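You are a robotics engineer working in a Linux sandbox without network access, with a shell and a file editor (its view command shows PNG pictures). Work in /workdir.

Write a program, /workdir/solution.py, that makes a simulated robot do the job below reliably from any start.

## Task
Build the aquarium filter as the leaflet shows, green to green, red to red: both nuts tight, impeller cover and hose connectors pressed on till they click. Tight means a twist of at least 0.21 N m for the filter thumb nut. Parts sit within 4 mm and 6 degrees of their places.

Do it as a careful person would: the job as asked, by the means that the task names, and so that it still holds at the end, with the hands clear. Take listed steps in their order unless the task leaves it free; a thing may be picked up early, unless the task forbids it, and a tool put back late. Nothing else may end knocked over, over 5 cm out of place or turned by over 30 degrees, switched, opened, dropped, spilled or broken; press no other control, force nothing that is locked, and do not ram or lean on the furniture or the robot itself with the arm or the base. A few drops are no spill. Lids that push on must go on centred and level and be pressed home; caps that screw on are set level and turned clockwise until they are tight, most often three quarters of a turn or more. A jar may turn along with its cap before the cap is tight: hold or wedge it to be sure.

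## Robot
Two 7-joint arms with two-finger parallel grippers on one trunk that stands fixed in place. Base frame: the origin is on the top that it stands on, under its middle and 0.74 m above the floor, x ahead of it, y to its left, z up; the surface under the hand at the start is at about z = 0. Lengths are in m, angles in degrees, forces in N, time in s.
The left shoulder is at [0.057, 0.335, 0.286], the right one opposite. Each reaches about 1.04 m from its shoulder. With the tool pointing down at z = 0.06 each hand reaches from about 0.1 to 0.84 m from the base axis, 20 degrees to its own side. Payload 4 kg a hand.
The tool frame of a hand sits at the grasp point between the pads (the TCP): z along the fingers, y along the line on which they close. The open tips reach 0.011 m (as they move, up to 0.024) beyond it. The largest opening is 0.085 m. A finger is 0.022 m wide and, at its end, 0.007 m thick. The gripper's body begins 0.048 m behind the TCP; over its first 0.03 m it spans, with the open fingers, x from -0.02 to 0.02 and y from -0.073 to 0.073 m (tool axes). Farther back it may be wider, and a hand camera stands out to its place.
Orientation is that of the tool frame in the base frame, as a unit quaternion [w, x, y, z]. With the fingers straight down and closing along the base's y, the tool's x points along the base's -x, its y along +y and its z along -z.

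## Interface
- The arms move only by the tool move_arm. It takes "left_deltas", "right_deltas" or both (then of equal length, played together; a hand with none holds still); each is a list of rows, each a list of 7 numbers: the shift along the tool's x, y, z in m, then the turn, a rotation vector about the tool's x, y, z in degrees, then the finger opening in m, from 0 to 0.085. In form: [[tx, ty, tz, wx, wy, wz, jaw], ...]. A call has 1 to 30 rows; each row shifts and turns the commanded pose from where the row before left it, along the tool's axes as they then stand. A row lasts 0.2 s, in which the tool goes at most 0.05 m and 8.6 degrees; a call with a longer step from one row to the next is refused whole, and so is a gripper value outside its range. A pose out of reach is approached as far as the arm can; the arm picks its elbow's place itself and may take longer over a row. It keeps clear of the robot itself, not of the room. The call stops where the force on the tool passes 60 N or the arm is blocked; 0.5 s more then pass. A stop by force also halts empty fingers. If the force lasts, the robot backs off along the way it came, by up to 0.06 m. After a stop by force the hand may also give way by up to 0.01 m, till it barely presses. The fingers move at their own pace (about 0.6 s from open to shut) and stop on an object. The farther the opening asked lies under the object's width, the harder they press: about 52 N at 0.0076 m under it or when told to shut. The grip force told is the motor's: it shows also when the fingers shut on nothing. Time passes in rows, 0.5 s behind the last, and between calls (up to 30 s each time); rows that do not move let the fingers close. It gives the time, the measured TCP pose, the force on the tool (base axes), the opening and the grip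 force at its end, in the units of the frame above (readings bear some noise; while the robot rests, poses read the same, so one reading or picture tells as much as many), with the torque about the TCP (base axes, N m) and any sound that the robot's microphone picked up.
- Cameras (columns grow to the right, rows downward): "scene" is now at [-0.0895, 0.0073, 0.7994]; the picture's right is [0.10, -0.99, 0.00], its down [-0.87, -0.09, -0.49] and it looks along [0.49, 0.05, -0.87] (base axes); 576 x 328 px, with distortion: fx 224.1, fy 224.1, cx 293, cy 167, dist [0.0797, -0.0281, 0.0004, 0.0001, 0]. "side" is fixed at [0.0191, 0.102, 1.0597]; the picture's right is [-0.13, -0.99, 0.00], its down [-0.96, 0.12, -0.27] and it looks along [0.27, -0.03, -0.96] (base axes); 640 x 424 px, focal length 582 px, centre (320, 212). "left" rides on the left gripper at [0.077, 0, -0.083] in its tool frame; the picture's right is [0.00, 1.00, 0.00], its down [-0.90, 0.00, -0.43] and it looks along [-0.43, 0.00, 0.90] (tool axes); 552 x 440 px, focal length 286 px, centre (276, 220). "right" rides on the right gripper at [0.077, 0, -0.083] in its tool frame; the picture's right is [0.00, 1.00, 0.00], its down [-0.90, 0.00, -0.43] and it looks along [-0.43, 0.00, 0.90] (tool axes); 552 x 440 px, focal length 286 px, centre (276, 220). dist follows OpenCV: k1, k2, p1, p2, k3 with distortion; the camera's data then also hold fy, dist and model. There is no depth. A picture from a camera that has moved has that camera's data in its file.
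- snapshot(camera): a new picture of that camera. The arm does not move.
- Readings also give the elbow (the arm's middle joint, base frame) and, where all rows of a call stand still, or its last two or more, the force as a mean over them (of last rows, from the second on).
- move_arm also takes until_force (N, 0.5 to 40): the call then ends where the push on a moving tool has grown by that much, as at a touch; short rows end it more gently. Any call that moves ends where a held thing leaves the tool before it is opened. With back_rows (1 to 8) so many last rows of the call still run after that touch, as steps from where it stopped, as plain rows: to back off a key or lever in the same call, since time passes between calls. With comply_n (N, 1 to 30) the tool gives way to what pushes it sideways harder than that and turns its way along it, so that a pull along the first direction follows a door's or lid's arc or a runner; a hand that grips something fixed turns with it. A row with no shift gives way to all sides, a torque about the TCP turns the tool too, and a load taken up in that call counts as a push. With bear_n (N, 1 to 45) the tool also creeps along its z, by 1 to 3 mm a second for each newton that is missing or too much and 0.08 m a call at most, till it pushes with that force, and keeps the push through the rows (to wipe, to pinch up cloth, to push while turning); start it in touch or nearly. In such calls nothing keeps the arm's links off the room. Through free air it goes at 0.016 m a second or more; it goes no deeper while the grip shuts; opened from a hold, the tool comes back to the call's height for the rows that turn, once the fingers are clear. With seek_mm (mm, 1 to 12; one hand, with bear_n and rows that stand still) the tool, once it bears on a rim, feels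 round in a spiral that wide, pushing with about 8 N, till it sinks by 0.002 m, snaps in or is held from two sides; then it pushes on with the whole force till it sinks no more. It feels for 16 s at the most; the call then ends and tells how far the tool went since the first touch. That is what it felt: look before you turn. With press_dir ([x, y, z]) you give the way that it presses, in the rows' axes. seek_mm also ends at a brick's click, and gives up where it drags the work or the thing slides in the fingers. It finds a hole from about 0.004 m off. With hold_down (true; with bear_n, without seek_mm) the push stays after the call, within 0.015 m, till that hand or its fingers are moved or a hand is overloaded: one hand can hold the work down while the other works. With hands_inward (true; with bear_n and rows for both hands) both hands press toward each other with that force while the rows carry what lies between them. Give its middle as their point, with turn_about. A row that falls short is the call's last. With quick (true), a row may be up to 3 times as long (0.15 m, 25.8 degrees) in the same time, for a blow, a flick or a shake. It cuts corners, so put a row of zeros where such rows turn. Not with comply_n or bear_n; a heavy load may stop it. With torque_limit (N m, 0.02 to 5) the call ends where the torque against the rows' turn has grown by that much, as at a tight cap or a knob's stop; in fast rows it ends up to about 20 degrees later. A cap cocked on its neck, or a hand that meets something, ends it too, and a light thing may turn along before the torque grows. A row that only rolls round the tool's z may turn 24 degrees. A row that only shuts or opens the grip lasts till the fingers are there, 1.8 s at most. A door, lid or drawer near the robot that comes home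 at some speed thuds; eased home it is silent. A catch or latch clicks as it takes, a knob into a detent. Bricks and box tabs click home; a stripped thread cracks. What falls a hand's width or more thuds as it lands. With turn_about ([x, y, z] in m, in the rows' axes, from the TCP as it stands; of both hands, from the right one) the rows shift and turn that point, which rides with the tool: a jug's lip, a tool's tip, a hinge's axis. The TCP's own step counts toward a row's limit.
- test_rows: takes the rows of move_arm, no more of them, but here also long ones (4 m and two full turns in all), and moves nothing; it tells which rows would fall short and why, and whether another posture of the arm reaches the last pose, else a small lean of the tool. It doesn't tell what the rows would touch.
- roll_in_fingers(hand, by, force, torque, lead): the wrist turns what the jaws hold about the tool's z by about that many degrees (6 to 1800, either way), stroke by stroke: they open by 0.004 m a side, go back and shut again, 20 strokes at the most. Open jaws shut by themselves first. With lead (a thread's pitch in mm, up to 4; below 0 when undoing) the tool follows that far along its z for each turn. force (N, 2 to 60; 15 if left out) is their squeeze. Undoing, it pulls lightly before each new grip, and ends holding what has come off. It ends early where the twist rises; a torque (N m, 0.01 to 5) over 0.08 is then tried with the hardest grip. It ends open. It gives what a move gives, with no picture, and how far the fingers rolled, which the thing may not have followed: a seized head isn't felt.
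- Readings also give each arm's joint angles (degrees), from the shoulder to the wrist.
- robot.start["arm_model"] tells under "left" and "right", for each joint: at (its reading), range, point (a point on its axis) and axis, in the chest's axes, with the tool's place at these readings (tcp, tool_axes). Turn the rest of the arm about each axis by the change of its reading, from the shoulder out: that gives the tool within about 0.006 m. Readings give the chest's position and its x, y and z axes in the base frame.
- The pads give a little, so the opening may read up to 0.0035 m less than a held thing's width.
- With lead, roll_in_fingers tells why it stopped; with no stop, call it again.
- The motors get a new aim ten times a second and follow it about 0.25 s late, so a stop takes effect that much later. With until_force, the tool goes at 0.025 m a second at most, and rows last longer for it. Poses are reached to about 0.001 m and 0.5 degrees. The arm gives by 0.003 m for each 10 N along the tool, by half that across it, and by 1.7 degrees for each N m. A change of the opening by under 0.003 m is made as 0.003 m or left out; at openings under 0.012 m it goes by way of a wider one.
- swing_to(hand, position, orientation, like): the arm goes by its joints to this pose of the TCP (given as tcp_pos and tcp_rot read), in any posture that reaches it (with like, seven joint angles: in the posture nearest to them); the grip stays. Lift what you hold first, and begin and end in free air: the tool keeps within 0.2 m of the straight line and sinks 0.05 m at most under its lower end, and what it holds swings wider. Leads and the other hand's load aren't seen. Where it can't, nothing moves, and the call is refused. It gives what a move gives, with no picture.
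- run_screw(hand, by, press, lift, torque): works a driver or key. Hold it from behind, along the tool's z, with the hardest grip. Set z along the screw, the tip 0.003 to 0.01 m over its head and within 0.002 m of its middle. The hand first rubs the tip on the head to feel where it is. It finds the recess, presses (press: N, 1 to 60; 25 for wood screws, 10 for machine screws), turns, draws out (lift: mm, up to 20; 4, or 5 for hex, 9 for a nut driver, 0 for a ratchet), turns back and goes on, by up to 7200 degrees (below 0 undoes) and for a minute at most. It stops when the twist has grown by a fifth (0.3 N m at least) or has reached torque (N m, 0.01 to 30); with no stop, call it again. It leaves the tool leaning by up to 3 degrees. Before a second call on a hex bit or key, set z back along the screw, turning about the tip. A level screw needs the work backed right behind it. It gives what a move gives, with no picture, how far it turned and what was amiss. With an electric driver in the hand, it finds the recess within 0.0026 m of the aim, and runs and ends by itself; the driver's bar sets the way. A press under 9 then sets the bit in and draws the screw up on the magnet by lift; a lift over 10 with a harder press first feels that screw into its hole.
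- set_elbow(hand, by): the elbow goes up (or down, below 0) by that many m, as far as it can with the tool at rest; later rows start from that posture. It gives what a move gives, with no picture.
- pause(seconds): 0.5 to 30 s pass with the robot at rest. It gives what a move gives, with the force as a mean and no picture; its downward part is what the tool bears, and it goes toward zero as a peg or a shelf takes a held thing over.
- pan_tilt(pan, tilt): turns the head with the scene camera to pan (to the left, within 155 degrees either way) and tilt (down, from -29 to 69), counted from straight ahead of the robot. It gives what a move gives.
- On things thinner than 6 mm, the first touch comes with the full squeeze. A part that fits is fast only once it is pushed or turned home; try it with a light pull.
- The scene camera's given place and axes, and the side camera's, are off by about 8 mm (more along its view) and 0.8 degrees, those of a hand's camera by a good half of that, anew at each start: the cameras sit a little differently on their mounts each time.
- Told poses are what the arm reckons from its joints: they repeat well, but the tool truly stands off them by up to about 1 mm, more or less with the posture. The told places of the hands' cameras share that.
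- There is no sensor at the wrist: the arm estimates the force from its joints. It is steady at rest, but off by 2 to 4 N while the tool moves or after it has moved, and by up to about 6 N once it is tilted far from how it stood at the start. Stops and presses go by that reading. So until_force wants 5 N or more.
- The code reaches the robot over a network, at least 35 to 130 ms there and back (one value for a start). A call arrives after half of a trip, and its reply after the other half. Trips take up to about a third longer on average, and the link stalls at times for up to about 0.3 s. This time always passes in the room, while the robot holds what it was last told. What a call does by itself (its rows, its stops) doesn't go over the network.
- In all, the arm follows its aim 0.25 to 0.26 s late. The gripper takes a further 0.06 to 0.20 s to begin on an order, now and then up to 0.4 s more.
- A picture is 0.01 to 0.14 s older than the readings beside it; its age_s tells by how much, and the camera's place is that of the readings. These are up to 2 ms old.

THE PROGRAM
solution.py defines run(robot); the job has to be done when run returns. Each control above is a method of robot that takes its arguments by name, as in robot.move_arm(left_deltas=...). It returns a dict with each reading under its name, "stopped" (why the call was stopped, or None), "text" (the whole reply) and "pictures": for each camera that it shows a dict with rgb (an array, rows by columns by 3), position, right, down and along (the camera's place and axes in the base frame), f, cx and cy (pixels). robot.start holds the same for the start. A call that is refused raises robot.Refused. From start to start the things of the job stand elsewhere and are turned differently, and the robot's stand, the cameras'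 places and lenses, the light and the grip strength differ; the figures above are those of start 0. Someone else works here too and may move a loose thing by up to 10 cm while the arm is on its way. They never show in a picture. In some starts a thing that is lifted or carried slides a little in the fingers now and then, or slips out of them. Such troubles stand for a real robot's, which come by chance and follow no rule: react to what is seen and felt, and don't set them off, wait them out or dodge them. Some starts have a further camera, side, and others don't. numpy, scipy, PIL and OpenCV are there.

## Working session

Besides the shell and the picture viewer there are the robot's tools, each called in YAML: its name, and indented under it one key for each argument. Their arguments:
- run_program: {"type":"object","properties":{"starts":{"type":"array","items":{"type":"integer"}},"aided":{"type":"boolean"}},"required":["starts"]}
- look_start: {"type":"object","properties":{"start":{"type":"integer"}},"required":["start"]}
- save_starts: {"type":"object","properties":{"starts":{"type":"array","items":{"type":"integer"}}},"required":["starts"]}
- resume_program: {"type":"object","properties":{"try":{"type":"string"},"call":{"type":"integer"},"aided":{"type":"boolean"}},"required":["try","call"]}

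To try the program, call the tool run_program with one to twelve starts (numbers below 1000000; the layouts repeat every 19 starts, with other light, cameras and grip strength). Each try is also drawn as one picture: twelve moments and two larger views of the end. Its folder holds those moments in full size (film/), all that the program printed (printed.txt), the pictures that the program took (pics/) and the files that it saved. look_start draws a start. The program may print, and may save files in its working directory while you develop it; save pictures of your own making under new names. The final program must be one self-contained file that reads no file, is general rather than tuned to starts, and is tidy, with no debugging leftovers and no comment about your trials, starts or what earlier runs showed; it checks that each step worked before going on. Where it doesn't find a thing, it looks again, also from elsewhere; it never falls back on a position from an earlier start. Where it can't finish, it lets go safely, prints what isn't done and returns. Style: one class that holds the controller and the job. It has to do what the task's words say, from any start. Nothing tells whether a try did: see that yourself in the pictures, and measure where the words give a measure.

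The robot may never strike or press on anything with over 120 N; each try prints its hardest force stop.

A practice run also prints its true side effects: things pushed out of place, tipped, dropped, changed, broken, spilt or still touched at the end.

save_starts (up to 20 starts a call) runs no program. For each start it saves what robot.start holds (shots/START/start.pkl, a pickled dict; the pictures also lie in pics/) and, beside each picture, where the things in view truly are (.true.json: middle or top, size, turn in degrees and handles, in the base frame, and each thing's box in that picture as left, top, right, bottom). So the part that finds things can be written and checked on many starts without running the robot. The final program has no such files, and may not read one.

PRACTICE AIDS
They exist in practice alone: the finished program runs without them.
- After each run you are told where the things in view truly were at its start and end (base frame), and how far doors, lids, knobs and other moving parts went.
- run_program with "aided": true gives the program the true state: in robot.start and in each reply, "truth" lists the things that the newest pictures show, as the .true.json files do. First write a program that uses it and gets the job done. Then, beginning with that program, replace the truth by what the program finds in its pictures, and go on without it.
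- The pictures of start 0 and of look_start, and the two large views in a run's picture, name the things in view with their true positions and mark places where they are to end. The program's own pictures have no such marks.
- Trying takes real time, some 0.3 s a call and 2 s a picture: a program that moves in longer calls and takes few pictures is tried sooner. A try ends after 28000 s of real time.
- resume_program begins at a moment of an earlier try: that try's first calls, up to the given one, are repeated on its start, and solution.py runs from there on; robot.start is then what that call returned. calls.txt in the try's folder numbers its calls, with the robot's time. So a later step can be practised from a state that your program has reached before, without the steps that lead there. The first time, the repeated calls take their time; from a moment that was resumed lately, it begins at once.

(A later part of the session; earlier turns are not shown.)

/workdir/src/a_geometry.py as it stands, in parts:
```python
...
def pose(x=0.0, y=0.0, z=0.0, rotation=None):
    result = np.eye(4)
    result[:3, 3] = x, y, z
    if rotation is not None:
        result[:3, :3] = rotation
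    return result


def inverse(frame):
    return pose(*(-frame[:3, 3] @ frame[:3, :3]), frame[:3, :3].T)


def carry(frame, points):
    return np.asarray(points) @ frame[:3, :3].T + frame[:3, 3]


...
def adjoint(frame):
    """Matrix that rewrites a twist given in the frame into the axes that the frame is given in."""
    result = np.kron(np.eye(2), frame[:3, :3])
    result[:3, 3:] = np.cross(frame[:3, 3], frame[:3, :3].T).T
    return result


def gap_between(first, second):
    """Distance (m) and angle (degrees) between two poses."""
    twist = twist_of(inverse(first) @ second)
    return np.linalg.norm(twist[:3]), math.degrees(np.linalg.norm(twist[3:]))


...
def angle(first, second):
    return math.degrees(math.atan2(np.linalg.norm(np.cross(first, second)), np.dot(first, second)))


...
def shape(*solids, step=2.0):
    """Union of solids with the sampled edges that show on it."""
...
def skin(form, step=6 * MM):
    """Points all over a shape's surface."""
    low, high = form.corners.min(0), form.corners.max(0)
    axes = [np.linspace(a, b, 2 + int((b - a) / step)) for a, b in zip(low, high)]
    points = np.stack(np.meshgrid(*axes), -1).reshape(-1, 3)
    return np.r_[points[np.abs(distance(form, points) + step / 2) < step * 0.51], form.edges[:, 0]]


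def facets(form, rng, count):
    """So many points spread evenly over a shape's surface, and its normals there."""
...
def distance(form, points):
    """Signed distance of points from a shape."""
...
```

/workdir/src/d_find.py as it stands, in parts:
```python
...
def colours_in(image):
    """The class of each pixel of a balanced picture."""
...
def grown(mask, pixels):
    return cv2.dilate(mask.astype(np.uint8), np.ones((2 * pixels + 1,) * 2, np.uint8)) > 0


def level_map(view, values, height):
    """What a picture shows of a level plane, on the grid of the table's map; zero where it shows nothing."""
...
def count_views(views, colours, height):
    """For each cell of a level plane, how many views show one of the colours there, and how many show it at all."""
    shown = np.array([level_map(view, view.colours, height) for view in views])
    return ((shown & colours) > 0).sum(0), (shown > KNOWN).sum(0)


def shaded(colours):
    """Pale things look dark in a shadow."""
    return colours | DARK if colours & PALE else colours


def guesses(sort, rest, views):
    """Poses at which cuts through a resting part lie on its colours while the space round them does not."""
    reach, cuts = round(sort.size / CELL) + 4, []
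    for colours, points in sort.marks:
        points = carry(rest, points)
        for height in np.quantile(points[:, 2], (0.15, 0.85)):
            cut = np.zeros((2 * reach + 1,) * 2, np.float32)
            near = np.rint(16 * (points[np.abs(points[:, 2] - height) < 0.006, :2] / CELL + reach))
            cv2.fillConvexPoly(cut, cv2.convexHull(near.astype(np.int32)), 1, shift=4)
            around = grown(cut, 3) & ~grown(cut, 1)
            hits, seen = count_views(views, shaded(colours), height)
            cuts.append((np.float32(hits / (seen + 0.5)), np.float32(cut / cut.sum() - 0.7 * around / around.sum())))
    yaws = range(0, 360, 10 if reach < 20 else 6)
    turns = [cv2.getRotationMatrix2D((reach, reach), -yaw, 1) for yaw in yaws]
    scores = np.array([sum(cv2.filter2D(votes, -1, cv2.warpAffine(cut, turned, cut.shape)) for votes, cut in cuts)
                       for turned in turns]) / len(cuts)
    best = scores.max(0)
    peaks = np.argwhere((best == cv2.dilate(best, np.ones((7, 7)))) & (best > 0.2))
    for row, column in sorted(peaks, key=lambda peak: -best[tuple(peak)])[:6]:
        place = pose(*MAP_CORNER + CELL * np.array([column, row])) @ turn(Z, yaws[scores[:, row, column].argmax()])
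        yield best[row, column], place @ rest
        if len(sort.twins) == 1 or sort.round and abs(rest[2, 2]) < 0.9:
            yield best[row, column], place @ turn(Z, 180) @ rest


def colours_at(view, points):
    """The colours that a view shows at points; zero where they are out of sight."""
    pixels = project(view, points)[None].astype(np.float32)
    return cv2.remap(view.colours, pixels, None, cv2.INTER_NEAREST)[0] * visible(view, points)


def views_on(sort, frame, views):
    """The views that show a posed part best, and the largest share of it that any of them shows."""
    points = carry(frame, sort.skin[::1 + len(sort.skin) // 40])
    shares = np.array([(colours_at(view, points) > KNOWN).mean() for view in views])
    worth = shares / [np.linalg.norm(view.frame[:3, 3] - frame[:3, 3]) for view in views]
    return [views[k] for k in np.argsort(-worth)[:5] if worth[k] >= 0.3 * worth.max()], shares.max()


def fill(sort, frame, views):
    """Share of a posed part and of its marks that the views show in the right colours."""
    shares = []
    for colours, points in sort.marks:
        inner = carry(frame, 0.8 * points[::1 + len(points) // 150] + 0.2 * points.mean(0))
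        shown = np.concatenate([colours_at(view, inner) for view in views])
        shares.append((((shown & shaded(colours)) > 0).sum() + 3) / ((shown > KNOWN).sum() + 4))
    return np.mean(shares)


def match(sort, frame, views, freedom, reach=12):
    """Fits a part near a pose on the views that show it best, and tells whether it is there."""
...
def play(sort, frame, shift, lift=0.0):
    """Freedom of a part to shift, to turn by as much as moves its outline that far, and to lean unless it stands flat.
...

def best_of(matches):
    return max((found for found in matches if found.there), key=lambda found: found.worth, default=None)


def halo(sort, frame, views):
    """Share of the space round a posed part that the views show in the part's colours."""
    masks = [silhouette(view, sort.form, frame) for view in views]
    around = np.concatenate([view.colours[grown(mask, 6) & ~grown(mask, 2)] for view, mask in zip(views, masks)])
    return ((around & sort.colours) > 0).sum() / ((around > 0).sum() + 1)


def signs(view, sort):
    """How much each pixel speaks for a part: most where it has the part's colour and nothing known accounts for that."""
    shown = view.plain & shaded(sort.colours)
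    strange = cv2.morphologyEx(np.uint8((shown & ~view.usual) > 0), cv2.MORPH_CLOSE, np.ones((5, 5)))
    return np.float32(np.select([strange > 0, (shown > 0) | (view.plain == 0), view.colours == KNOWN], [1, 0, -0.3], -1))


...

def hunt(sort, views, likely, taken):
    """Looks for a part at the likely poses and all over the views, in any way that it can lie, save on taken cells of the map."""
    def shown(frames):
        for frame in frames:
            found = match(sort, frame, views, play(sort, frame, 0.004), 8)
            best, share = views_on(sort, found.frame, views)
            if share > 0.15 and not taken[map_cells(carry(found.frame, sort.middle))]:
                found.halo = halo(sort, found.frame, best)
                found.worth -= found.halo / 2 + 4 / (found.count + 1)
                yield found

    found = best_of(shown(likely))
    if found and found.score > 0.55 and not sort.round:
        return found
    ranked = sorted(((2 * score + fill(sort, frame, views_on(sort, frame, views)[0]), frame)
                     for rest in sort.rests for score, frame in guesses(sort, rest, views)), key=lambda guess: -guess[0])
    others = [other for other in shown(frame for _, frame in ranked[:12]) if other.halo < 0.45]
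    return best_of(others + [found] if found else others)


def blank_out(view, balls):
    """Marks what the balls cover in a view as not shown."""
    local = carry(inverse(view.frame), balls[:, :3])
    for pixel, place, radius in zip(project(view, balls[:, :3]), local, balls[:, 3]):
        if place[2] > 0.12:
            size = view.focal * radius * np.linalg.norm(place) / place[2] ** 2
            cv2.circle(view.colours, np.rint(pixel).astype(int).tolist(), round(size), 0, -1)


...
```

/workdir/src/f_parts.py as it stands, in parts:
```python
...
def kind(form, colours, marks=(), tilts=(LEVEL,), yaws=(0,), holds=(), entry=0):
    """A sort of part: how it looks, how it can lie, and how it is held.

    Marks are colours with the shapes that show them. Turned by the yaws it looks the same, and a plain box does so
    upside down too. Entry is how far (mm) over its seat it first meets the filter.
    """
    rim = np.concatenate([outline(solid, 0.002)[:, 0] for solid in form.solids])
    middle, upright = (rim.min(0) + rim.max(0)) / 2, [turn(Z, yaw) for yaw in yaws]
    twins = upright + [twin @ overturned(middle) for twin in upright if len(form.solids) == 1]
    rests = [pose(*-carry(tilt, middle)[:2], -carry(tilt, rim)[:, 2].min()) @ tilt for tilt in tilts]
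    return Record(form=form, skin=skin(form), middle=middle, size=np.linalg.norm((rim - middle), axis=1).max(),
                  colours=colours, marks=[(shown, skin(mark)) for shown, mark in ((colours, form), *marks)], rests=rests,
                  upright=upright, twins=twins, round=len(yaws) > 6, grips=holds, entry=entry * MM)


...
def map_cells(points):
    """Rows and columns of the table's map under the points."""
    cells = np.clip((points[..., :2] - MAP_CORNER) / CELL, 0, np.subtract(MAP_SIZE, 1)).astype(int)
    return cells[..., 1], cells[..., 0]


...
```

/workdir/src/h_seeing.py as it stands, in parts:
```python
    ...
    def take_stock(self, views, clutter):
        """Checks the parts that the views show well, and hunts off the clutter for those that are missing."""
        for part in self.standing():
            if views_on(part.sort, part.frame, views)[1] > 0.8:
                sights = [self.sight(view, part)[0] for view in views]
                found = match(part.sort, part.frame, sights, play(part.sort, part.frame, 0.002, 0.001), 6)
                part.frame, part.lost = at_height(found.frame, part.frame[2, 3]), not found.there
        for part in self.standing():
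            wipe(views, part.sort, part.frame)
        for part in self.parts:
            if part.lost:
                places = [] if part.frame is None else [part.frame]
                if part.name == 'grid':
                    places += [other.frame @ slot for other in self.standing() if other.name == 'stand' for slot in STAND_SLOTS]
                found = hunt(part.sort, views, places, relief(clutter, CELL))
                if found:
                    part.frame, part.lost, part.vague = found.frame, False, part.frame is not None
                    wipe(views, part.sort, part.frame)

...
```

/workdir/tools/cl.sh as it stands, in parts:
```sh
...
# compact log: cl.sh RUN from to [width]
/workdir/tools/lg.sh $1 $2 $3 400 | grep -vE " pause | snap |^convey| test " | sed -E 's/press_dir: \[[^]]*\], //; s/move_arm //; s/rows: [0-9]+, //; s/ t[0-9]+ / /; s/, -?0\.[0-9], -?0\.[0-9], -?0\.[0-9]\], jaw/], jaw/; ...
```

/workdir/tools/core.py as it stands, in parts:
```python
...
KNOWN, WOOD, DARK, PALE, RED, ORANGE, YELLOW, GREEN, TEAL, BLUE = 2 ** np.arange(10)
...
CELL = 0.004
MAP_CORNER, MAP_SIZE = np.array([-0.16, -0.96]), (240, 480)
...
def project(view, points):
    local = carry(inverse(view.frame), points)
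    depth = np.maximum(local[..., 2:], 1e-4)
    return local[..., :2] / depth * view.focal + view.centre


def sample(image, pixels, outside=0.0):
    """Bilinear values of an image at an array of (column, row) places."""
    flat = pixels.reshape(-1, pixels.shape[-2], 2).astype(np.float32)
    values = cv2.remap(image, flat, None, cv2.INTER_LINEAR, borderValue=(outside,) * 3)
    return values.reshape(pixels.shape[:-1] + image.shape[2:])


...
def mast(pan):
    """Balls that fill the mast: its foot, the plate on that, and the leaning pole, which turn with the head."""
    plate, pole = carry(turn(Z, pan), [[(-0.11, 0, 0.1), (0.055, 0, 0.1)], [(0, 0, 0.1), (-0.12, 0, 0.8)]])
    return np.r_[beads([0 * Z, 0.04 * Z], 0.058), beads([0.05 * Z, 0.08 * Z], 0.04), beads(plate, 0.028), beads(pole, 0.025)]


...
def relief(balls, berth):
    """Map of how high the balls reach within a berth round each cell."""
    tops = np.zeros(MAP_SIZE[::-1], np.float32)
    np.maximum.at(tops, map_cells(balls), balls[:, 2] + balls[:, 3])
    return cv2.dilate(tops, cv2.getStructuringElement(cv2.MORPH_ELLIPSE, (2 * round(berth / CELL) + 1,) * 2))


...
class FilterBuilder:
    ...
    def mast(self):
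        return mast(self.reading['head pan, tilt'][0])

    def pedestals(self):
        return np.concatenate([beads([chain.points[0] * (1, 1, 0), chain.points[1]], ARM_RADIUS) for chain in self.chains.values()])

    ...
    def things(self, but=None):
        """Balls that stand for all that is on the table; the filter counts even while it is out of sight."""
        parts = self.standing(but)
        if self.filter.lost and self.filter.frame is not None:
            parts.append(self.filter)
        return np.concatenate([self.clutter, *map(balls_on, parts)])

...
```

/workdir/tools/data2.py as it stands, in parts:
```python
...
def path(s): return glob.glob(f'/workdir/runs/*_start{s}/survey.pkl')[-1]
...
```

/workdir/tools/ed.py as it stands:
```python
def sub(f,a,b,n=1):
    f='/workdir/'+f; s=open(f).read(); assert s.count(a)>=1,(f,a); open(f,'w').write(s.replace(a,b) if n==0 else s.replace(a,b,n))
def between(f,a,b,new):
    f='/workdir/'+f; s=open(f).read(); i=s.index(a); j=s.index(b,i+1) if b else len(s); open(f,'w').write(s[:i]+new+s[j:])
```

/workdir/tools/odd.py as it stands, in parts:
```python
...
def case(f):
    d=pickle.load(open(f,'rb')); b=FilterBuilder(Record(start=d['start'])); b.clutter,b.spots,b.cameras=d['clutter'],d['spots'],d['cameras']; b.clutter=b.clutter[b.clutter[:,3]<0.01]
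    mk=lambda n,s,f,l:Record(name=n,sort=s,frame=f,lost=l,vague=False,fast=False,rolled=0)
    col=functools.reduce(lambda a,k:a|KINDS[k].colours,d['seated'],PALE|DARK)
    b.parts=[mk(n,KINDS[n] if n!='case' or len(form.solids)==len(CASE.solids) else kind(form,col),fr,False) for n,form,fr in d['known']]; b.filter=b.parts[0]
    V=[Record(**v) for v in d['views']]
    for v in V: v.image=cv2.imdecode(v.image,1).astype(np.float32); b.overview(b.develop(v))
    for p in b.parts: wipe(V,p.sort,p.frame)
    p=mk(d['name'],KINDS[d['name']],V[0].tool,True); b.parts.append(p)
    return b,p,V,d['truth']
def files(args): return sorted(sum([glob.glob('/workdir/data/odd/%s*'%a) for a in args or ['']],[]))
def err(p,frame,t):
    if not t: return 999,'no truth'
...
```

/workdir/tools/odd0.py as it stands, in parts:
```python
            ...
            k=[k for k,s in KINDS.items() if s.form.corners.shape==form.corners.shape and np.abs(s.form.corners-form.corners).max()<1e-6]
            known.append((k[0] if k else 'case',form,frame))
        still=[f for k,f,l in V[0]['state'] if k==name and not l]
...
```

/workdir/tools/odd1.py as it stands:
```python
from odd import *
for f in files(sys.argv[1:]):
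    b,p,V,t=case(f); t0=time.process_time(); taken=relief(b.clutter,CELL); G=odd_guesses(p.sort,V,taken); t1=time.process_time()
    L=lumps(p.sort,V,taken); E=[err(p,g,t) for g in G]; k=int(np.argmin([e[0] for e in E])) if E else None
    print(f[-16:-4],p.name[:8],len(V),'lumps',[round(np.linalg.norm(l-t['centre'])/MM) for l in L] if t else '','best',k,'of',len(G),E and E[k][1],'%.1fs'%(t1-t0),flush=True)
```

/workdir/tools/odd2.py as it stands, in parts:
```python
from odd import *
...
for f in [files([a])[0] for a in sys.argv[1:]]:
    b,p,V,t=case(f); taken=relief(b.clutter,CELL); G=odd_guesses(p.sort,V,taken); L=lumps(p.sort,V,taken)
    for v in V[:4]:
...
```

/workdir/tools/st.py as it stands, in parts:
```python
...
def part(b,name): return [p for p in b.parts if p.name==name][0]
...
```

View /workdir/view/a.png

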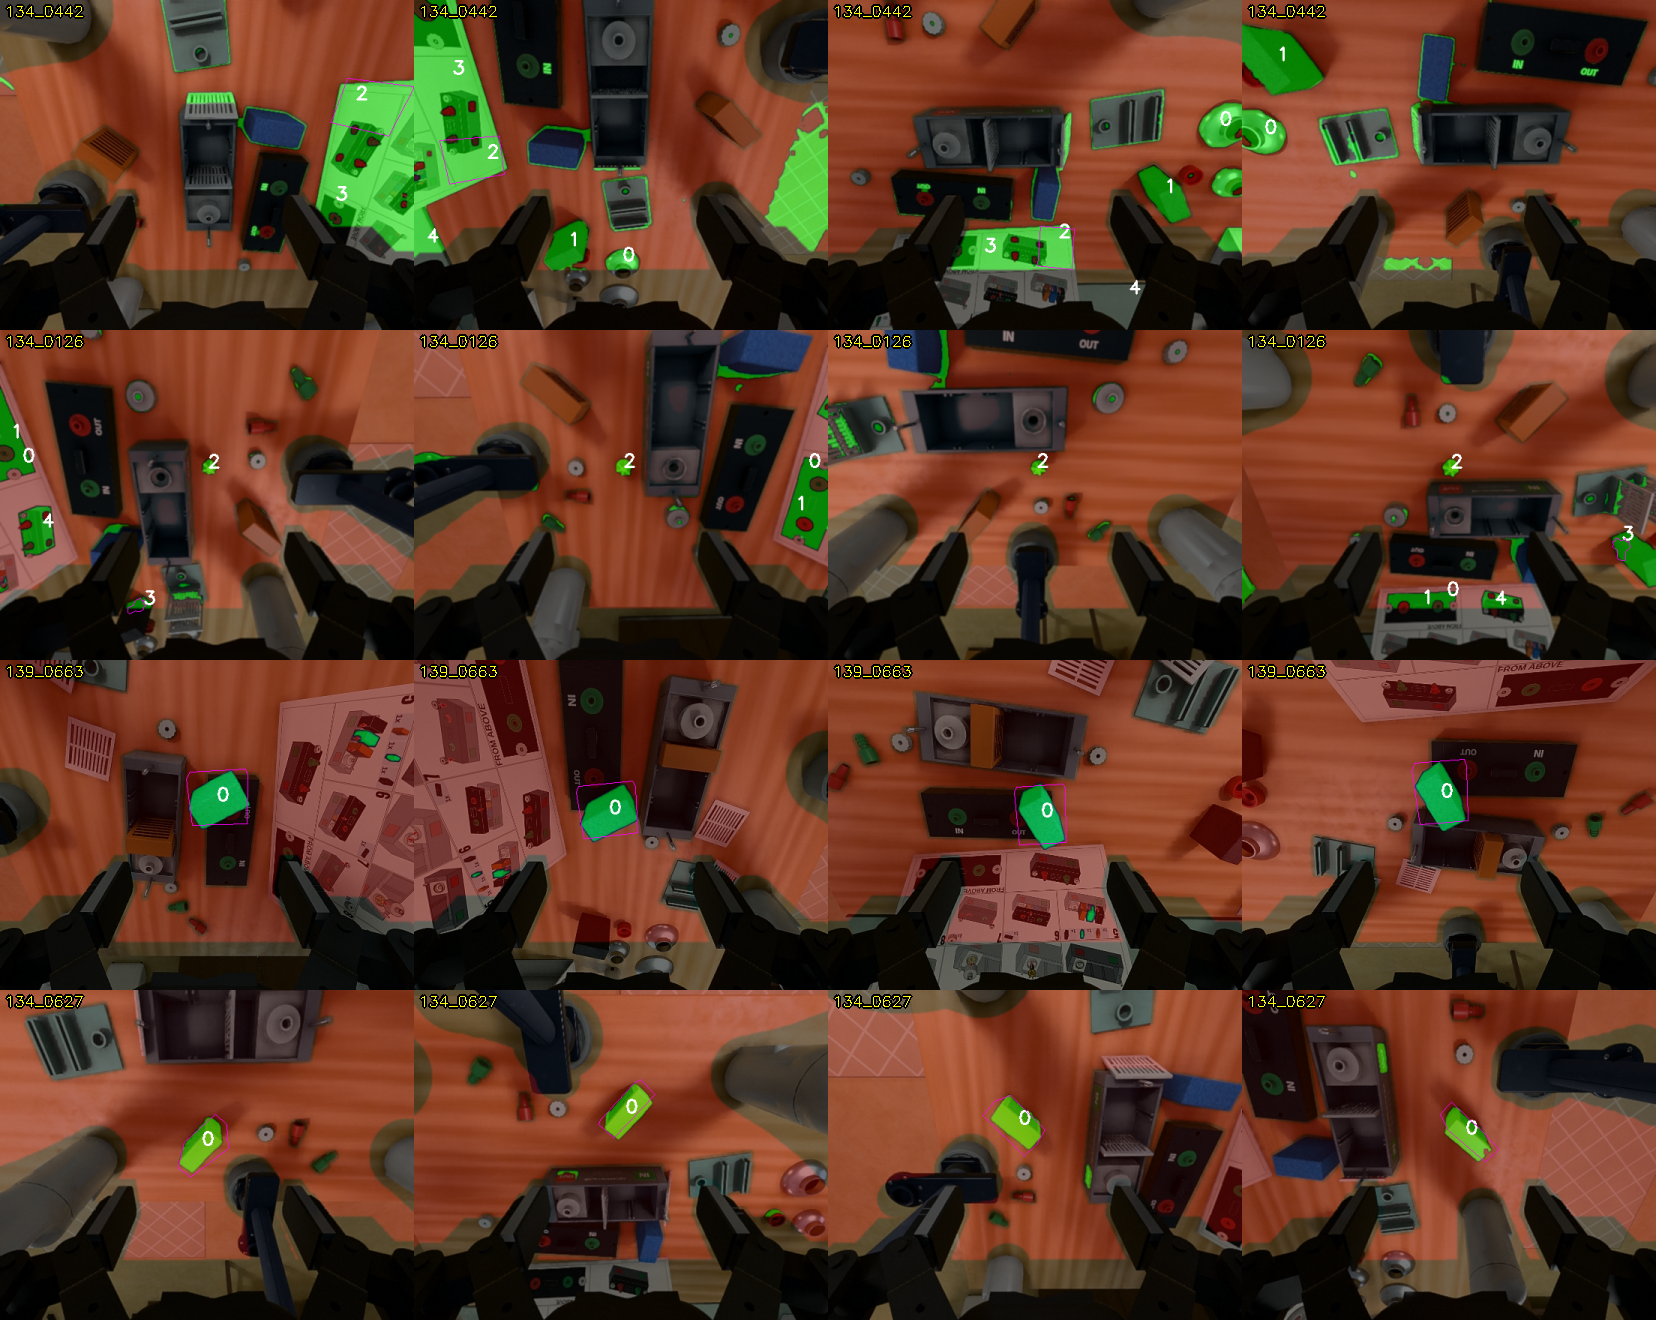

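```bash
cd /workdir && python3 - <<'E'
import sys; sys.path.insert(0,'/workdir/tools')
from ed import *
between('src/d_find.py','def signs(','def hunt(','''def signs(view, sort, clutter):
    """How much each pixel speaks for a part: most where it has the part's colour and nothing known accounts for that."""
    shown, behind = view.plain & shaded(sort.colours), np.zeros(view.plain.shape, bool)
    columns, rows = np.rint(project(view, clutter[:, :3])).astype(int).T
    within = (rows >= 0) & (rows < behind.shape[0]) & (columns >= 0) & (columns < behind.shape[1])
    behind[rows[within], columns[within]] = True
    usual = view.usual | grown(behind, 6) * np.uint16(PALE | DARK)
    strange = cv2.morphologyEx(np.uint8((shown & ~usual) > 0), cv2.MORPH_CLOSE, np.ones((5, 5)))
    return np.float32(np.select([strange > 0, (shown > 0) | (view.plain == 0), view.colours == KNOWN], [1, 0, -0.3], -1))


def lumps(sort, views, area):
    """Places over an area of the map at which the views agree on a lump of a part's colour and size."""
    heights, size, levels = np.arange(0.006, 0.17, 2 * CELL), round(sort.size / CELL) | 1, []
    for height in heights:
        shown = np.array([level_map(view, view.signs, height) for view in views])
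        votes = np.maximum(shown.sum(0) / ((shown != 0).sum(0) + 1), 0) ** 2
        levels.append(cv2.blur(votes * area, (size, size)) - cv2.blur(votes, (3 * size, 3 * size)))
    best = np.max(levels, 0)
    peaks = np.argwhere((best == cv2.dilate(best, np.ones((2 * size + 1,) * 2))) & (best > 0.01))
    return [np.r_[MAP_CORNER + CELL * np.array([column, row]), heights[np.argmax([level[row, column] for level in levels])]]
            for row, column in sorted(peaks, key=lambda peak: -best[tuple(peak)])[:4]]


def tumbles(sort, views, place):
    """Poses near a place, turned in any way, at which a part's outline holds the most signs of it; each with its score."""
    rng = np.random.default_rng(0)
    points, normals = facets(sort.form, rng, 200)

    def rate(turns, places):
        surface = (points - sort.middle) @ turns + places[:, None]
        score = 20 * np.minimum(surface[..., 2].min(1), 0)
        for view in views:
            sight = (view.frame[:3, 3] - place) / np.linalg.norm(view.frame[:3, 3] - place)
            score += (sample(view.signs, project(view, surface)) * np.abs(turns @ sight @ normals.T)).mean(1) / len(views)
        return score

    turns, places = Rotation.random(3000, rng).as_matrix(), place + 0.2 * sort.size * rng.normal(size=(3000, 3))
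    best = np.argsort(-rate(turns, places))[:40]
    for spread in np.geomspace(0.3, 0.04, 14):
        parents = np.repeat(best, 20)
        steps = spread * rng.normal(size=(len(parents), 6))
        steps[::20] = 0
        turns = turns[parents] @ Rotation.from_rotvec(steps[:, :3]).as_matrix()
        places = places[parents] + 0.4 * sort.size * steps[:, 3:]
        scores = rate(turns, places)
        best = scores.reshape(-1, 20).argmax(1) + 20 * np.arange(len(best))
    return [(scores[k], pose(*places[k], turns[k].T) @ pose(*-sort.middle)) for k in best]


def alike(sort, first, second):
    """Whether a part looks much the same at two poses."""
    return (np.linalg.norm(carry(first, sort.middle) - carry(second, sort.middle)) < 0.008
            and min(gap_between(first, second @ twin)[1] for twin in sort.twins) < (32 if sort.round else 12))


def odd_guesses(sort, views, clutter, things):
    """The likeliest poses of a part that leans on one of the things or lies on top of it."""
    for view in views:
        view.signs = cv2.GaussianBlur(signs(view, sort, clutter), (0, 0), 1)
    ranked, chosen = [], []
    for place in lumps(sort, views, relief(things, sort.size) > 0):
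        ranked += tumbles(sort, views_on(sort, pose(*place - sort.middle), views)[0], place)
    for _, frame in sorted(ranked, key=lambda guess: -guess[0]):
        if len(chosen) < 20 and not any(alike(sort, frame, other) for other in chosen):
            chosen.append(frame)
    return chosen


''')
sub('tools/odd0.py',"known.append((k[0] if k else 'case',form,frame))","k.sort(key=lambda k:min([np.linalg.norm((f-frame)[:3,3]) for q,f,l in V[0]['state'] if q==k and f is not None and not(l and q!=name)]+[0.05 if k==name else 9]))\n            known.append((k[0] if k else 'case',form,frame))")
for f in ('tools/odd1.py','tools/odd2.py'):
    sub(f,'taken=relief(b.clutter,CELL); G=odd_guesses(p.sort,V,taken)','taken=relief(b.things(),p.sort.size)>0; G=odd_guesses(p.sort,V,b.clutter,b.things())')
E
cd tools && export OMP_NUM_THREADS=1 && python3 odd0.py 028 && python3 odd1.py
```

```text
028_133_0075 impeller 4 lumps [12, 81, 288, 357] best 17 of 20 err 1.6 tilt 16/0 1.7s
028_134_0126 impeller 4 lumps [338, 260, 611, 184] best 16 of 20 err 236.5 tilt 89/0 1.6s
028_134_0189 cover 8 lumps [433, 361, 276, 216] best 9 of 20 err 214.2 tilt 141/138 2.3s
028_134_0372 grid 4 lumps [342, 40, 521, 230] best 0 of 20 err 6.2 tilt 11/0 1.7s
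028_134_0442 grid 4 lumps [40, 317, 291, 288] best 5 of 20 err 283.8 tilt 161/16 1.8s
028_134_0627 carbon c 4 lumps [449, 452, 454, 456] best 2 of 20 err 412.7 tilt 56/0 0.9s
028_134_0691 blue foa 4 lumps [14, 206, 209, 213] best 2 of 20 err 8.6 tilt 177/0 1.9s
028_134_0757 black fo 4 lumps [4, 127, 529, 529] best 1 of 20 err 2.3 tilt 173/11 1.6s
028_136_0074 impeller 4 lumps [305, 301, 298, 294] best 16 of 20 err 298.2 tilt 53/76 1.1s
028_136_0162 cover 4 lumps [230, 351, 285, 233] best 19 of 20 err 232.4 tilt 69/138 1.1s
028_136_0304 grid 4 lumps [15, 420, 416, 412] best 5 of 20 err 5.0 tilt 105/107 2.2s
028_136_0495 grid 4 lumps [215, 219, 223, 227] best 6 of 20 err 223.0 tilt 174/0 1.6s
028_136_0562 carbon c 4 lumps [29, 27, 27, 27] best 0 of 8 err 3.2 tilt 2/0 2.3s
028_136_0654 blue foa 4 lumps [34] best 2 of 7 err 2.3 tilt 74/106 0.7s
028_136_1121 black fo 4 lumps [38] best 0 of 8 err 1.7 tilt 91/90 0.6s
028_136_1186 lid 4 lumps [19, 19, 20, 509] best 0 of 20 err 3.1 tilt 1/0 1.9s
028_136_1267 nut 8 lumps [291, 243, 4, 300] best 17 of 20 err 2.6 tilt 28/0 2.1s
028_136_1347 nut 8 lumps [12, 300, 64, 179] best 5 of 19 err 1.5 tilt 19/0 2.9s
028_136_1476 red conn 8 lumps [220, 155, 272, 400] best 8 of 18 err 158.9 tilt 29/0 2.1s
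028_139_0075 impeller 4 lumps [14, 207, 210, 156] best 12 of 20 err 2.8 tilt 72/76 1.3s
028_139_0215 cover 4 lumps [243, 238, 304, 297] best 14 of 20 err 235.3 tilt 86/76 2.2s
028_139_0383 grid 4 lumps [668, 670, 672, 674] best 3 of 20 err 630.8 tilt 87/90 1.2s
028_139_0491 grid 4 lumps [404, 168, 347, 350] best 15 of 20 err 162.3 tilt 64/109 1.9s
028_139_0600 carbon c 4 lumps [147] best 15 of 20 err 118.1 tilt 161/0 0.4s
028_139_0663 blue foa 4 lumps [13, 184, 188, 191] best 4 of 20 err 4.6 tilt 179/0 2.1s
028_139_0984 black fo 4 lumps [205, 201, 210] best 13 of 20 err 171.1 tilt 150/0 1.7s
028_139_1047 lid 4 lumps [58, 531, 532, 532] best 18 of 20 err 20.8 tilt 25/25 1.3s
```

```bash
cd /workdir/tools && python3 odd2.py 028_134_0442 028_139_0491 028_139_1047 028_133
```

```text
(no output)
```

View /workdir/view/a.png

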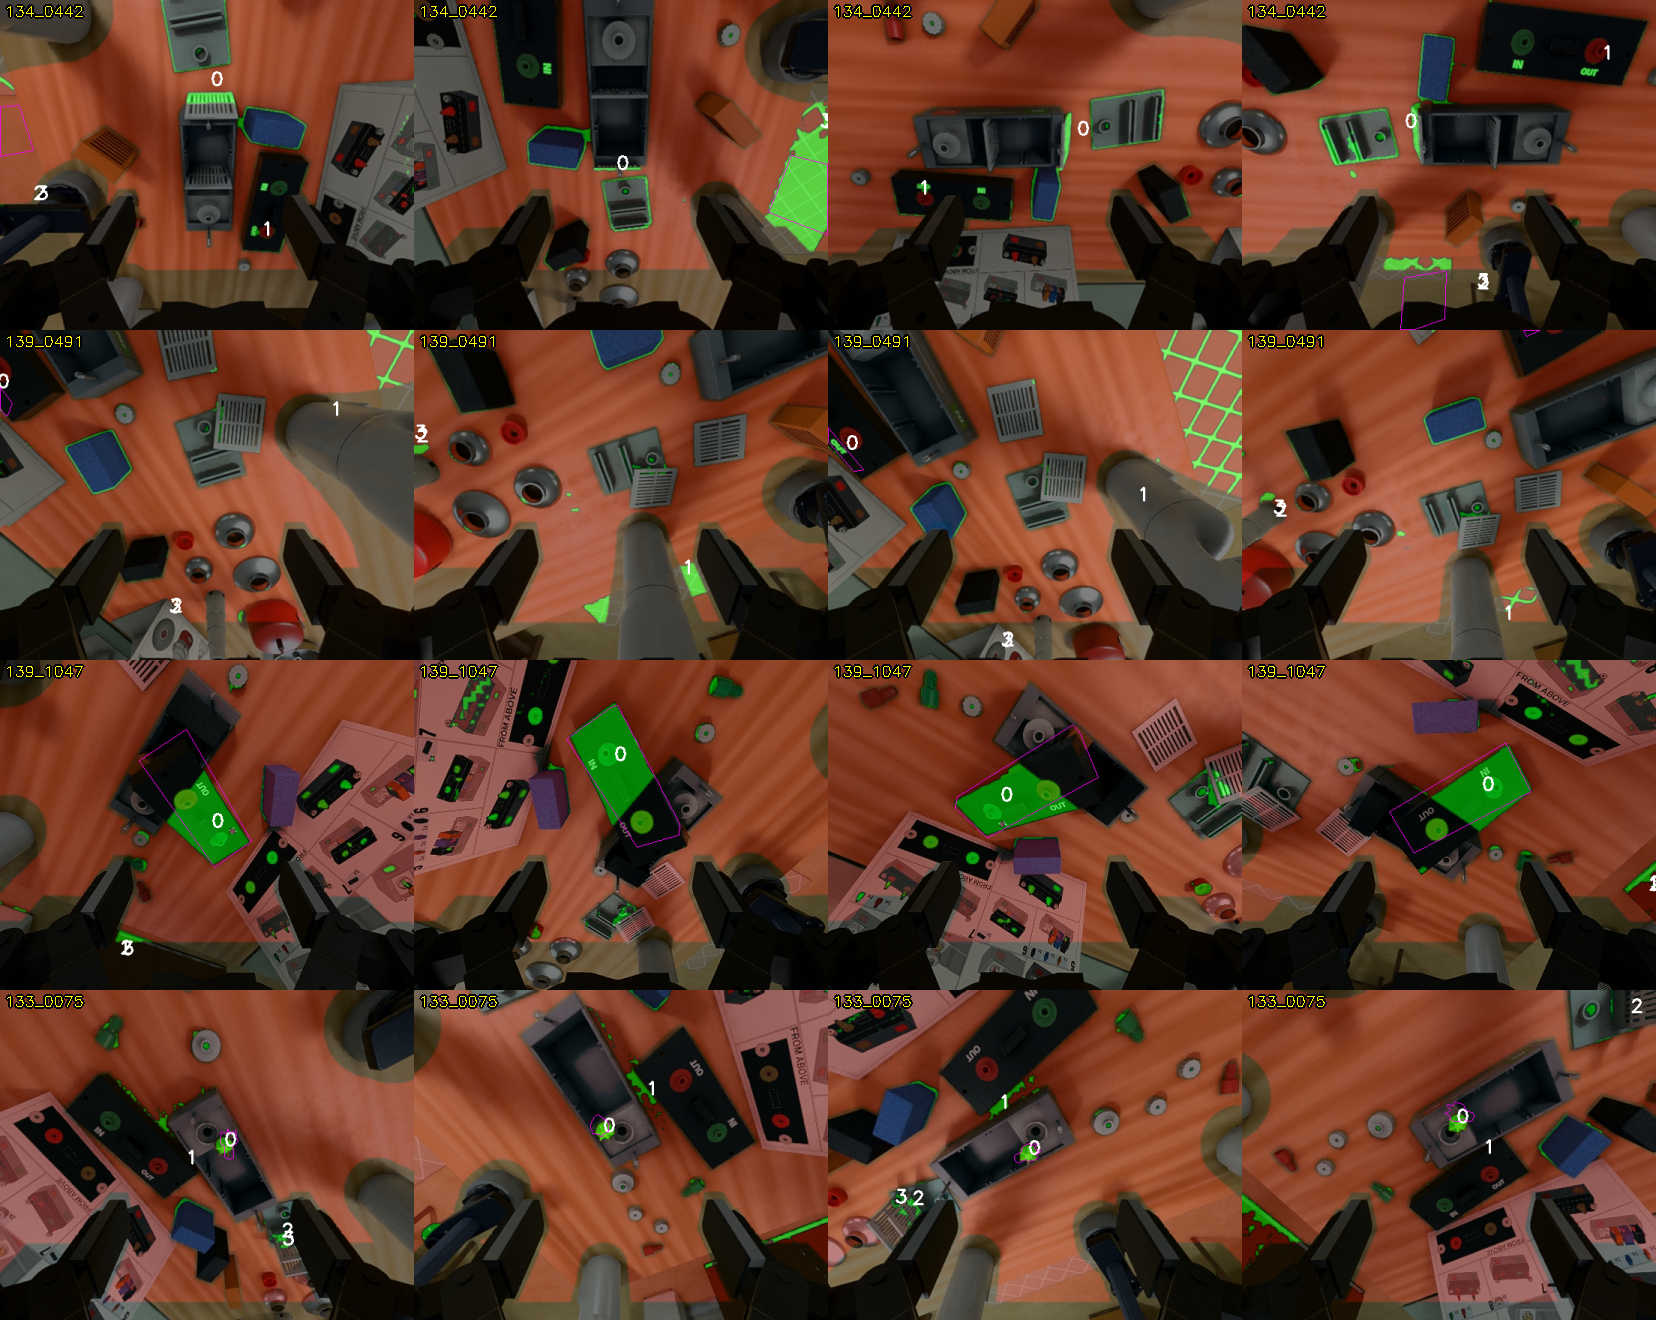

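```bash
cd /workdir && python3 - <<'E'
import sys; sys.path.insert(0,'/workdir/tools')
from ed import *
between('src/d_find.py','def signs(','def blank_out','''def signs(view, colours, clutter):
    """How much each pixel speaks for a thing of these colours: most where it has one that nothing known accounts for."""
    shown, behind = view.plain & shaded(colours), np.zeros(view.plain.shape, bool)
    pixels = np.rint(project(view, clutter[:, :3])).astype(int)[:, ::-1]
    behind[tuple(pixels[((pixels >= 0) & (pixels < behind.shape)).all(1)].T)] = True
    usual = view.usual | grown(behind, 6) * np.uint16(PALE | DARK)
    strange = cv2.morphologyEx(np.uint8((shown & ~usual) > 0), cv2.MORPH_CLOSE, np.ones((5, 5))) > 0
    rules = [strange, (shown & colours) > 0, (shown > 0) | (view.plain == 0), view.colours == KNOWN]
    return cv2.GaussianBlur(np.float32(np.select(rules, [1, 0.15, 0, -0.3], -1)), (0, 0), 1)


def lumps(sort, views, area):
    """Places over an area of the map at which the views agree on a lump of a part's colours and size."""
    heights, size, levels = np.arange(0.006, 0.17, 2 * CELL), sort.size / CELL, []
    for height in heights:
        shown = np.array([level_map(view, np.mean(view.signs, 0), height) for view in views])
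        votes = np.maximum(shown.sum(0) / ((shown != 0).sum(0) + 2), 0) ** 2
        levels.append(cv2.GaussianBlur(votes * area, (0, 0), size / 3) - cv2.blur(votes, (round(3 * size) | 1,) * 2))
    best = np.max(levels, 0)
    peaks = np.argwhere((best == cv2.dilate(best, np.ones((9, 9)))) & (best > 0.001))
    return [np.r_[MAP_CORNER + CELL * np.array([column, row]), heights[np.argmax([level[row, column] for level in levels])]]
            for row, column in sorted(peaks, key=lambda peak: -best[tuple(peak)])]


def tumbles(sort, views, place):
    """Poses near a place, turned in any way, at which a part's outline holds the most signs of it; the best first."""
    rng = np.random.default_rng(0)
    marks = [facets(mark.form, rng, 40 if k else 200) for k, mark in enumerate(sort.marks)]

    def rate(turns, places):
        score = -0.03 * ((places - place) ** 2).sum(1) / sort.size ** 2
        for k, (points, normals) in enumerate(marks):
            surface = (points - sort.middle) @ turns + places[:, None]
            score += 20 * np.minimum(surface[..., 2].min(1), 0)
            for view in views:
                sight = (view.frame[:3, 3] - place) / np.linalg.norm(view.frame[:3, 3] - place)
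                facing = np.abs(turns @ sight @ normals.T)
                score += (sample(view.signs[k], project(view, surface)) * facing).sum(1) / (200 * len(views))
        return score

    turns, places = Rotation.random(3000, rng).as_matrix(), place + 0.25 * sort.size * rng.normal(size=(3000, 3))
    best = np.argsort(-rate(turns, places))[:40]
    for spread in np.geomspace(0.3, 0.04, 14):
        parents = np.repeat(best, 20)
        steps = spread * rng.normal(size=(len(parents), 6))
        steps[::20] = 0
        turns = turns[parents] @ Rotation.from_rotvec(steps[:, :3]).as_matrix()
        places = places[parents] + 0.4 * sort.size * steps[:, 3:]
        scores = rate(turns, places)
        best = scores.reshape(-1, 20).argmax(1) + 20 * np.arange(len(best))
    return [pose(*places[k], turns[k].T) @ pose(*-sort.middle) for k in sorted(best, key=lambda k: -scores[k])]


def alike(sort, first, second):
    """Whether a part looks much the same at two poses."""
    turned = angle(first[:3, 2], second[:3, 2]) / 2 if sort.round else min(gap_between(first, second @ twin)[1] for twin in sort.twins)
    return turned < 10 and np.linalg.norm(carry(first, sort.middle) - carry(second, sort.middle)) < 0.008


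def odd_guesses(sort, views, clutter, things):
    """The likeliest poses of a part that leans on one of the things or lies on top of it, fitted to the edges in view."""
    for view in views:
        view.signs = [signs(view, mark.colours, clutter) for mark in sort.marks]
    for place, count in zip(lumps(sort, views, relief(things, sort.size) > 0), (10, 5, 4, 3)):
        chosen = []
        for frame in tumbles(sort, views_on(sort, pose(*place - sort.middle), views)[0], place):
            if len(chosen) < count and not any(alike(sort, frame, other) for other in chosen):
                chosen.append(frame)
                yield match(sort, frame, views, adrift(sort, 0.004), 12).frame


def hunt(sort, views, likely, clutter, things=None):
    """Looks for a part off the clutter: at the likely poses, and all over the table in any way that it can lie there.

    Given the things on the table, it also looks for the part on and against them.
    """
    def shown(frames, odd=False):
        for frame in frames:
            found = match(sort, frame, views, adrift(sort, 0.002) if odd else play(sort, frame, 0.004), 8)
            best, share = views_on(sort, found.frame, views)
            free = propped(sort, found.frame, things) if odd else not taken[map_cells(carry(found.frame, sort.middle))]
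            if share > 0.15 and free:
                found.halo = halo(sort, found.frame, best)
                found.worth -= found.halo / 2 + 4 / (found.count + 1) + 0.06 * odd
                yield found

    taken = relief(clutter, CELL)
    found = best_of(shown(likely))
    if found and found.score > 0.55 and not sort.round:
        return found
    ranked = sorted(((2 * score + fill(sort, frame, views_on(sort, frame, views)[0]), frame)
                     for rest in sort.rests for score, frame in guesses(sort, rest, views)), key=lambda guess: -guess[0])
    others = list(shown(frame for _, frame in ranked[:12]))
    if things is not None:
        others += shown(odd_guesses(sort, views, clutter, things), True)
    return best_of([other for other in others if other.halo < 0.45] + [found] * bool(found))


''')
s=open('/workdir/src/d_find.py').read()
s=s.replace('''    for colours, points in sort.marks:
        points = carry(rest, points)''','''    for mark in sort.marks:
        points = carry(rest, mark.skin)''').replace("count_views(views, shaded(colours), height)","count_views(views, shaded(mark.colours), height)")
s=s.replace('''    for colours, points in sort.marks:
        inner = carry(frame, 0.8 * points[::1 + len(points) // 150] + 0.2 * points.mean(0))''','''    for mark in sort.marks:
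        inner = carry(frame, 0.8 * mark.skin[::1 + len(mark.skin) // 150] + 0.2 * mark.skin.mean(0))''').replace("(shown & shaded(colours)) > 0).sum() + 3","(shown & shaded(mark.colours)) > 0).sum() + 3")
s=s.replace('''def best_of(''','''def adrift(sort, shift):
    """Freedom of a part to shift, and to turn about its middle by as much as moves its outline a little farther."""
    return np.diag([shift] * 3 + [1.3 * shift / sort.size] * 3) @ adjoint(pose(*sort.middle)).T


def propped(sort, frame, things):
    """Whether a posed part touches one of the things, and sinks neither into them nor into the table."""
    gaps = distance(sort.form, carry(inverse(frame), things[:, :3]))
    return carry(frame, sort.skin)[:, 2].min() > -0.004 and gaps.min() < 0.008 and (gaps[things[:, 3] == 0] < -0.003).sum() < 6


def best_of(''')
open('/workdir/src/d_find.py','w').write(s)
sub('src/f_parts.py',"marks=[(shown, skin(mark)) for shown, mark in ((colours, form), *marks)], rests=rests,\n                  upright","marks=[Record(colours=shown, form=mark, skin=skin(mark)) for shown, mark in ((colours, form), *marks)],\n                  rests=rests, upright")
E
grep -n "colours_at\|view.colours" src/*.py
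```

```text
src/d_find.py:55:    shown = np.array([level_map(view, view.colours, height) for view in views])
src/d_find.py:89:def colours_at(view, points):
src/d_find.py:92:    return cv2.remap(view.colours, pixels, None, cv2.INTER_NEAREST)[0] * visible(view, points)
src/d_find.py:98:    shares = np.array([(colours_at(view, points) > KNOWN).mean() for view in views])
src/d_find.py:108:        shown = np.concatenate([colours_at(view, inner) for view in views])
src/d_find.py:151:    around = np.concatenate([view.colours[grown(mask, 6) & ~grown(mask, 2)] for view, mask in zip(views, masks)])
src/d_find.py:162:    rules = [strange, (shown & colours) > 0, (shown > 0) | (view.plain == 0), view.colours == KNOWN]
src/d_find.py:259:            cv2.circle(view.colours, np.rint(pixel).astype(int).tolist(), round(size), 0, -1)
src/d_find.py:267:        view.colours[mask] = KNOWN
src/h_seeing.py:30:        view.colours = colours_in(view.image * camera.balance)
src/h_seeing.py:49:            view.colours[grown(silhouette(view, form, frame), 3)] = 0
src/h_seeing.py:51:        view.plain, view.usual = view.colours.copy(), np.zeros_like(view.colours)
```

```bash
cd /workdir && python3 - <<'E'
import sys; sys.path.insert(0,'/workdir/tools')
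from ed import *
f='src/d_find.py'
sub(f,"level_map(view, view.colours, height)","level_map(view, view.wiped, height)")
sub(f,"(colours_at(view, points) > KNOWN)","(colours_at(view, points) > 0)")
sub(f,"((shown > KNOWN).sum() + 4)","((shown > 0).sum() + 4)")
sub(f,"view.colours[grown(mask, 6)","view.wiped[grown(mask, 6)")
sub(f,"view.colours == KNOWN","view.wiped == KNOWN")
sub(f,"view.colours[mask] = KNOWN","view.wiped[mask] = KNOWN")
sub(f,"view.plain","view.colours",0)
f='src/h_seeing.py'
sub(f,"view.colours = colours_in(","view.colours = view.wiped = colours_in(")
sub(f,"view.plain, view.usual","view.wiped, view.usual")
sub(f,"hunt(part.sort, views, places, relief(clutter, CELL))","hunt(part.sort, views, places, clutter)")
sub('tools/odd.py',"b.clutter=b.clutter[b.clutter[:,3]<0.01]","b.clutter=b.clutter[b.clutter[:,3]<0.01]\n    if '028_' in f and d['truth']: b.clutter=b.clutter[np.linalg.norm(b.clutter[:,:2]-d['truth']['centre'][:2],axis=1)>0.09]")
E
cat > tools/odd1.py <<'E'
from odd import *
_b=core.best_of; ALL=[]
def spy(m): m=list(m); ALL[:]=m; return _b(m)
core.best_of=spy
for f in files(sys.argv[1:]):
    b,p,V,t=case(f); t0=time.process_time(); r=hunt(p.sort,V,[],b.clutter,np.r_[b.things(),b.mast(),b.pedestals()]); t1=time.process_time()
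    tell=lambda r:'%s s%.2f f%.2f h%.2f n%d w%.2f'%(err(p,r.frame,t)[1],r.score,r.fill,r.halo,r.count,r.worth)
    ok=r and err(p,r.frame,t)[0]<8; o=[m for m in ALL if (err(p,m.frame,t)[0]<8)!=bool(ok) and (m.there or not ok)]
    print(f[-16:-4],p.name[:6],len(V),'ok ' if ok else 'BAD' if r else 'NONE',r and tell(r),'|',o and tell(max(o,key=lambda m:m.worth)),'%.0fs'%(t1-t0),flush=True)
E
cd tools && export OMP_NUM_THREADS=1 && (python3 odd1.py 028_133 028_134 028_139_0 >/tmp/a & python3 odd1.py 028_136 028_139_1 >/tmp/b; wait; cat /tmp/a /tmp/b)
```

```text
028_133_0075 impell 4 BAD err 15.7 tilt 166/0 s0.59 f0.93 h0.00 n266 w0.98 | [] 10s
028_134_0126 impell 4 ok  err 0.7 tilt 0/0 s0.55 f0.98 h0.00 n300 w1.03 | [] 10s
028_134_0189 cover 8 ok  err 0.6 tilt 139/138 s0.48 f1.00 h0.04 n596 w0.96 | [] 7s
028_134_0372 grid 4 ok  err 2.8 tilt 0/0 s0.78 f0.94 h0.00 n224 w1.17 | err 10.1 tilt 90/0 s0.63 f0.90 h0.00 n277 w1.01 5s
028_134_0442 grid 4 BAD err 211.3 tilt 90/16 s0.80 f0.98 h0.00 n111 w1.19 | [] 5s
028_134_0627 carbon 4 ok  err 0.9 tilt 0/0 s0.76 f1.00 h0.00 n351 w1.25 | err 8.1 tilt 89/0 s0.47 f0.97 h0.07 n359 w0.91 4s
028_134_0691 blue f 4 ok  err 0.5 tilt 0/0 s0.83 f1.00 h0.00 n374 w1.32 | err 8.8 tilt 90/0 s0.48 f0.96 h0.06 n380 w0.92 5s
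028_134_0757 black  4 ok  err 2.1 tilt 170/11 s0.76 f1.00 h0.03 n357 w1.18 | err 9.7 tilt 90/11 s0.61 f0.97 h0.03 n425 w1.01 6s
028_139_0075 impell 4 ok  err 0.8 tilt 76/76 s0.76 f0.99 h0.03 n288 w1.22 | [] 9s
028_139_0215 cover 4 BAD err 4.8 tilt 88/76 s0.61 f0.94 h0.00 n252 w1.06 | [] 6s
028_139_0383 grid 4 ok  err 0.6 tilt 90/90 s0.93 f1.00 h0.00 n419 w1.42 | err 270.6 tilt 92/90 s0.50 f0.86 h0.04 n175 w0.82 4s
028_139_0491 grid 4 BAD err 146.7 tilt 90/109 s0.92 f1.00 h0.00 n422 w1.35 | err 1.3 tilt 71/109 s0.88 f1.00 h0.00 n373 w1.30 4s
028_139_0600 carbon 4 ok  err 1.1 tilt 0/0 s0.77 f0.96 h0.00 n353 w1.24 | err 6.3 tilt 88/0 s0.54 f0.93 h0.00 n356 w0.99 4s
028_139_0663 blue f 4 ok  err 0.7 tilt 180/0 s0.83 f1.00 h0.00 n369 w1.26 | err 3.9 tilt 102/0 s0.43 f0.98 h0.00 n413 w0.85 5s
028_139_0984 black  4 ok  err 1.2 tilt 0/0 s0.86 f1.00 h0.00 n382 w1.35 | err 8.5 tilt 90/0 s0.55 f0.99 h0.03 n404 w1.01 6s
028_136_0074 impell 4 ok  err 0.2 tilt 77/76 s0.62 f0.96 h0.00 n286 w1.09 | [] 8s
028_136_0162 cover 4 ok  err 0.6 tilt 139/138 s0.69 f1.00 h0.00 n290 w1.18 | [] 6s
028_136_0304 grid 4 ok  err 2.0 tilt 107/107 s0.87 f0.99 h0.00 n312 w1.29 | err 12.9 tilt 89/107 s0.70 f1.00 h0.11 n243 w1.13 4s
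028_136_0495 grid 4 BAD err 229.0 tilt 178/0 s0.82 f0.98 h0.00 n230 w1.24 | [] 5s
028_136_0562 carbon 4 ok  err 0.2 tilt 0/0 s0.72 f0.98 h0.00 n353 w1.20 | err 7.5 tilt 89/0 s0.50 f0.94 h0.02 n357 w0.95 4s
028_136_0654 blue f 4 BAD err 11.6 tilt 89/106 s0.50 f1.00 h0.01 n456 w0.98 | [] 4s
028_136_1121 black  4 ok  err 2.1 tilt 91/90 s0.78 f1.00 h0.03 n401 w1.25 | err 160.5 tilt 8/90 s0.60 f0.94 h0.00 n255 w0.99 7s
028_136_1186 lid 4 ok  err 0.6 tilt 0/0 s0.63 f0.98 h0.00 n1368 w1.12 | [] 13s
028_136_1267 nut 8 ok  err 0.7 tilt 0/0 s0.66 f1.00 h0.00 n303 w1.15 | [] 4s
028_136_1347 nut 8 BAD err 147.5 tilt 0/0 s0.72 f1.00 h0.00 n299 w1.20 | [] 5s
028_136_1476 red co 8 ok  err 0.2 tilt 0/0 s0.60 f0.84 h0.00 n352 w1.01 | err 267.6 tilt 27/0 s0.62 f0.96 h0.00 n59 w0.98 6s
028_139_1047 lid 4 BAD err 10.3 tilt 154/25 s0.44 f0.95 h0.05 n912 w0.82 | [] 15s
```

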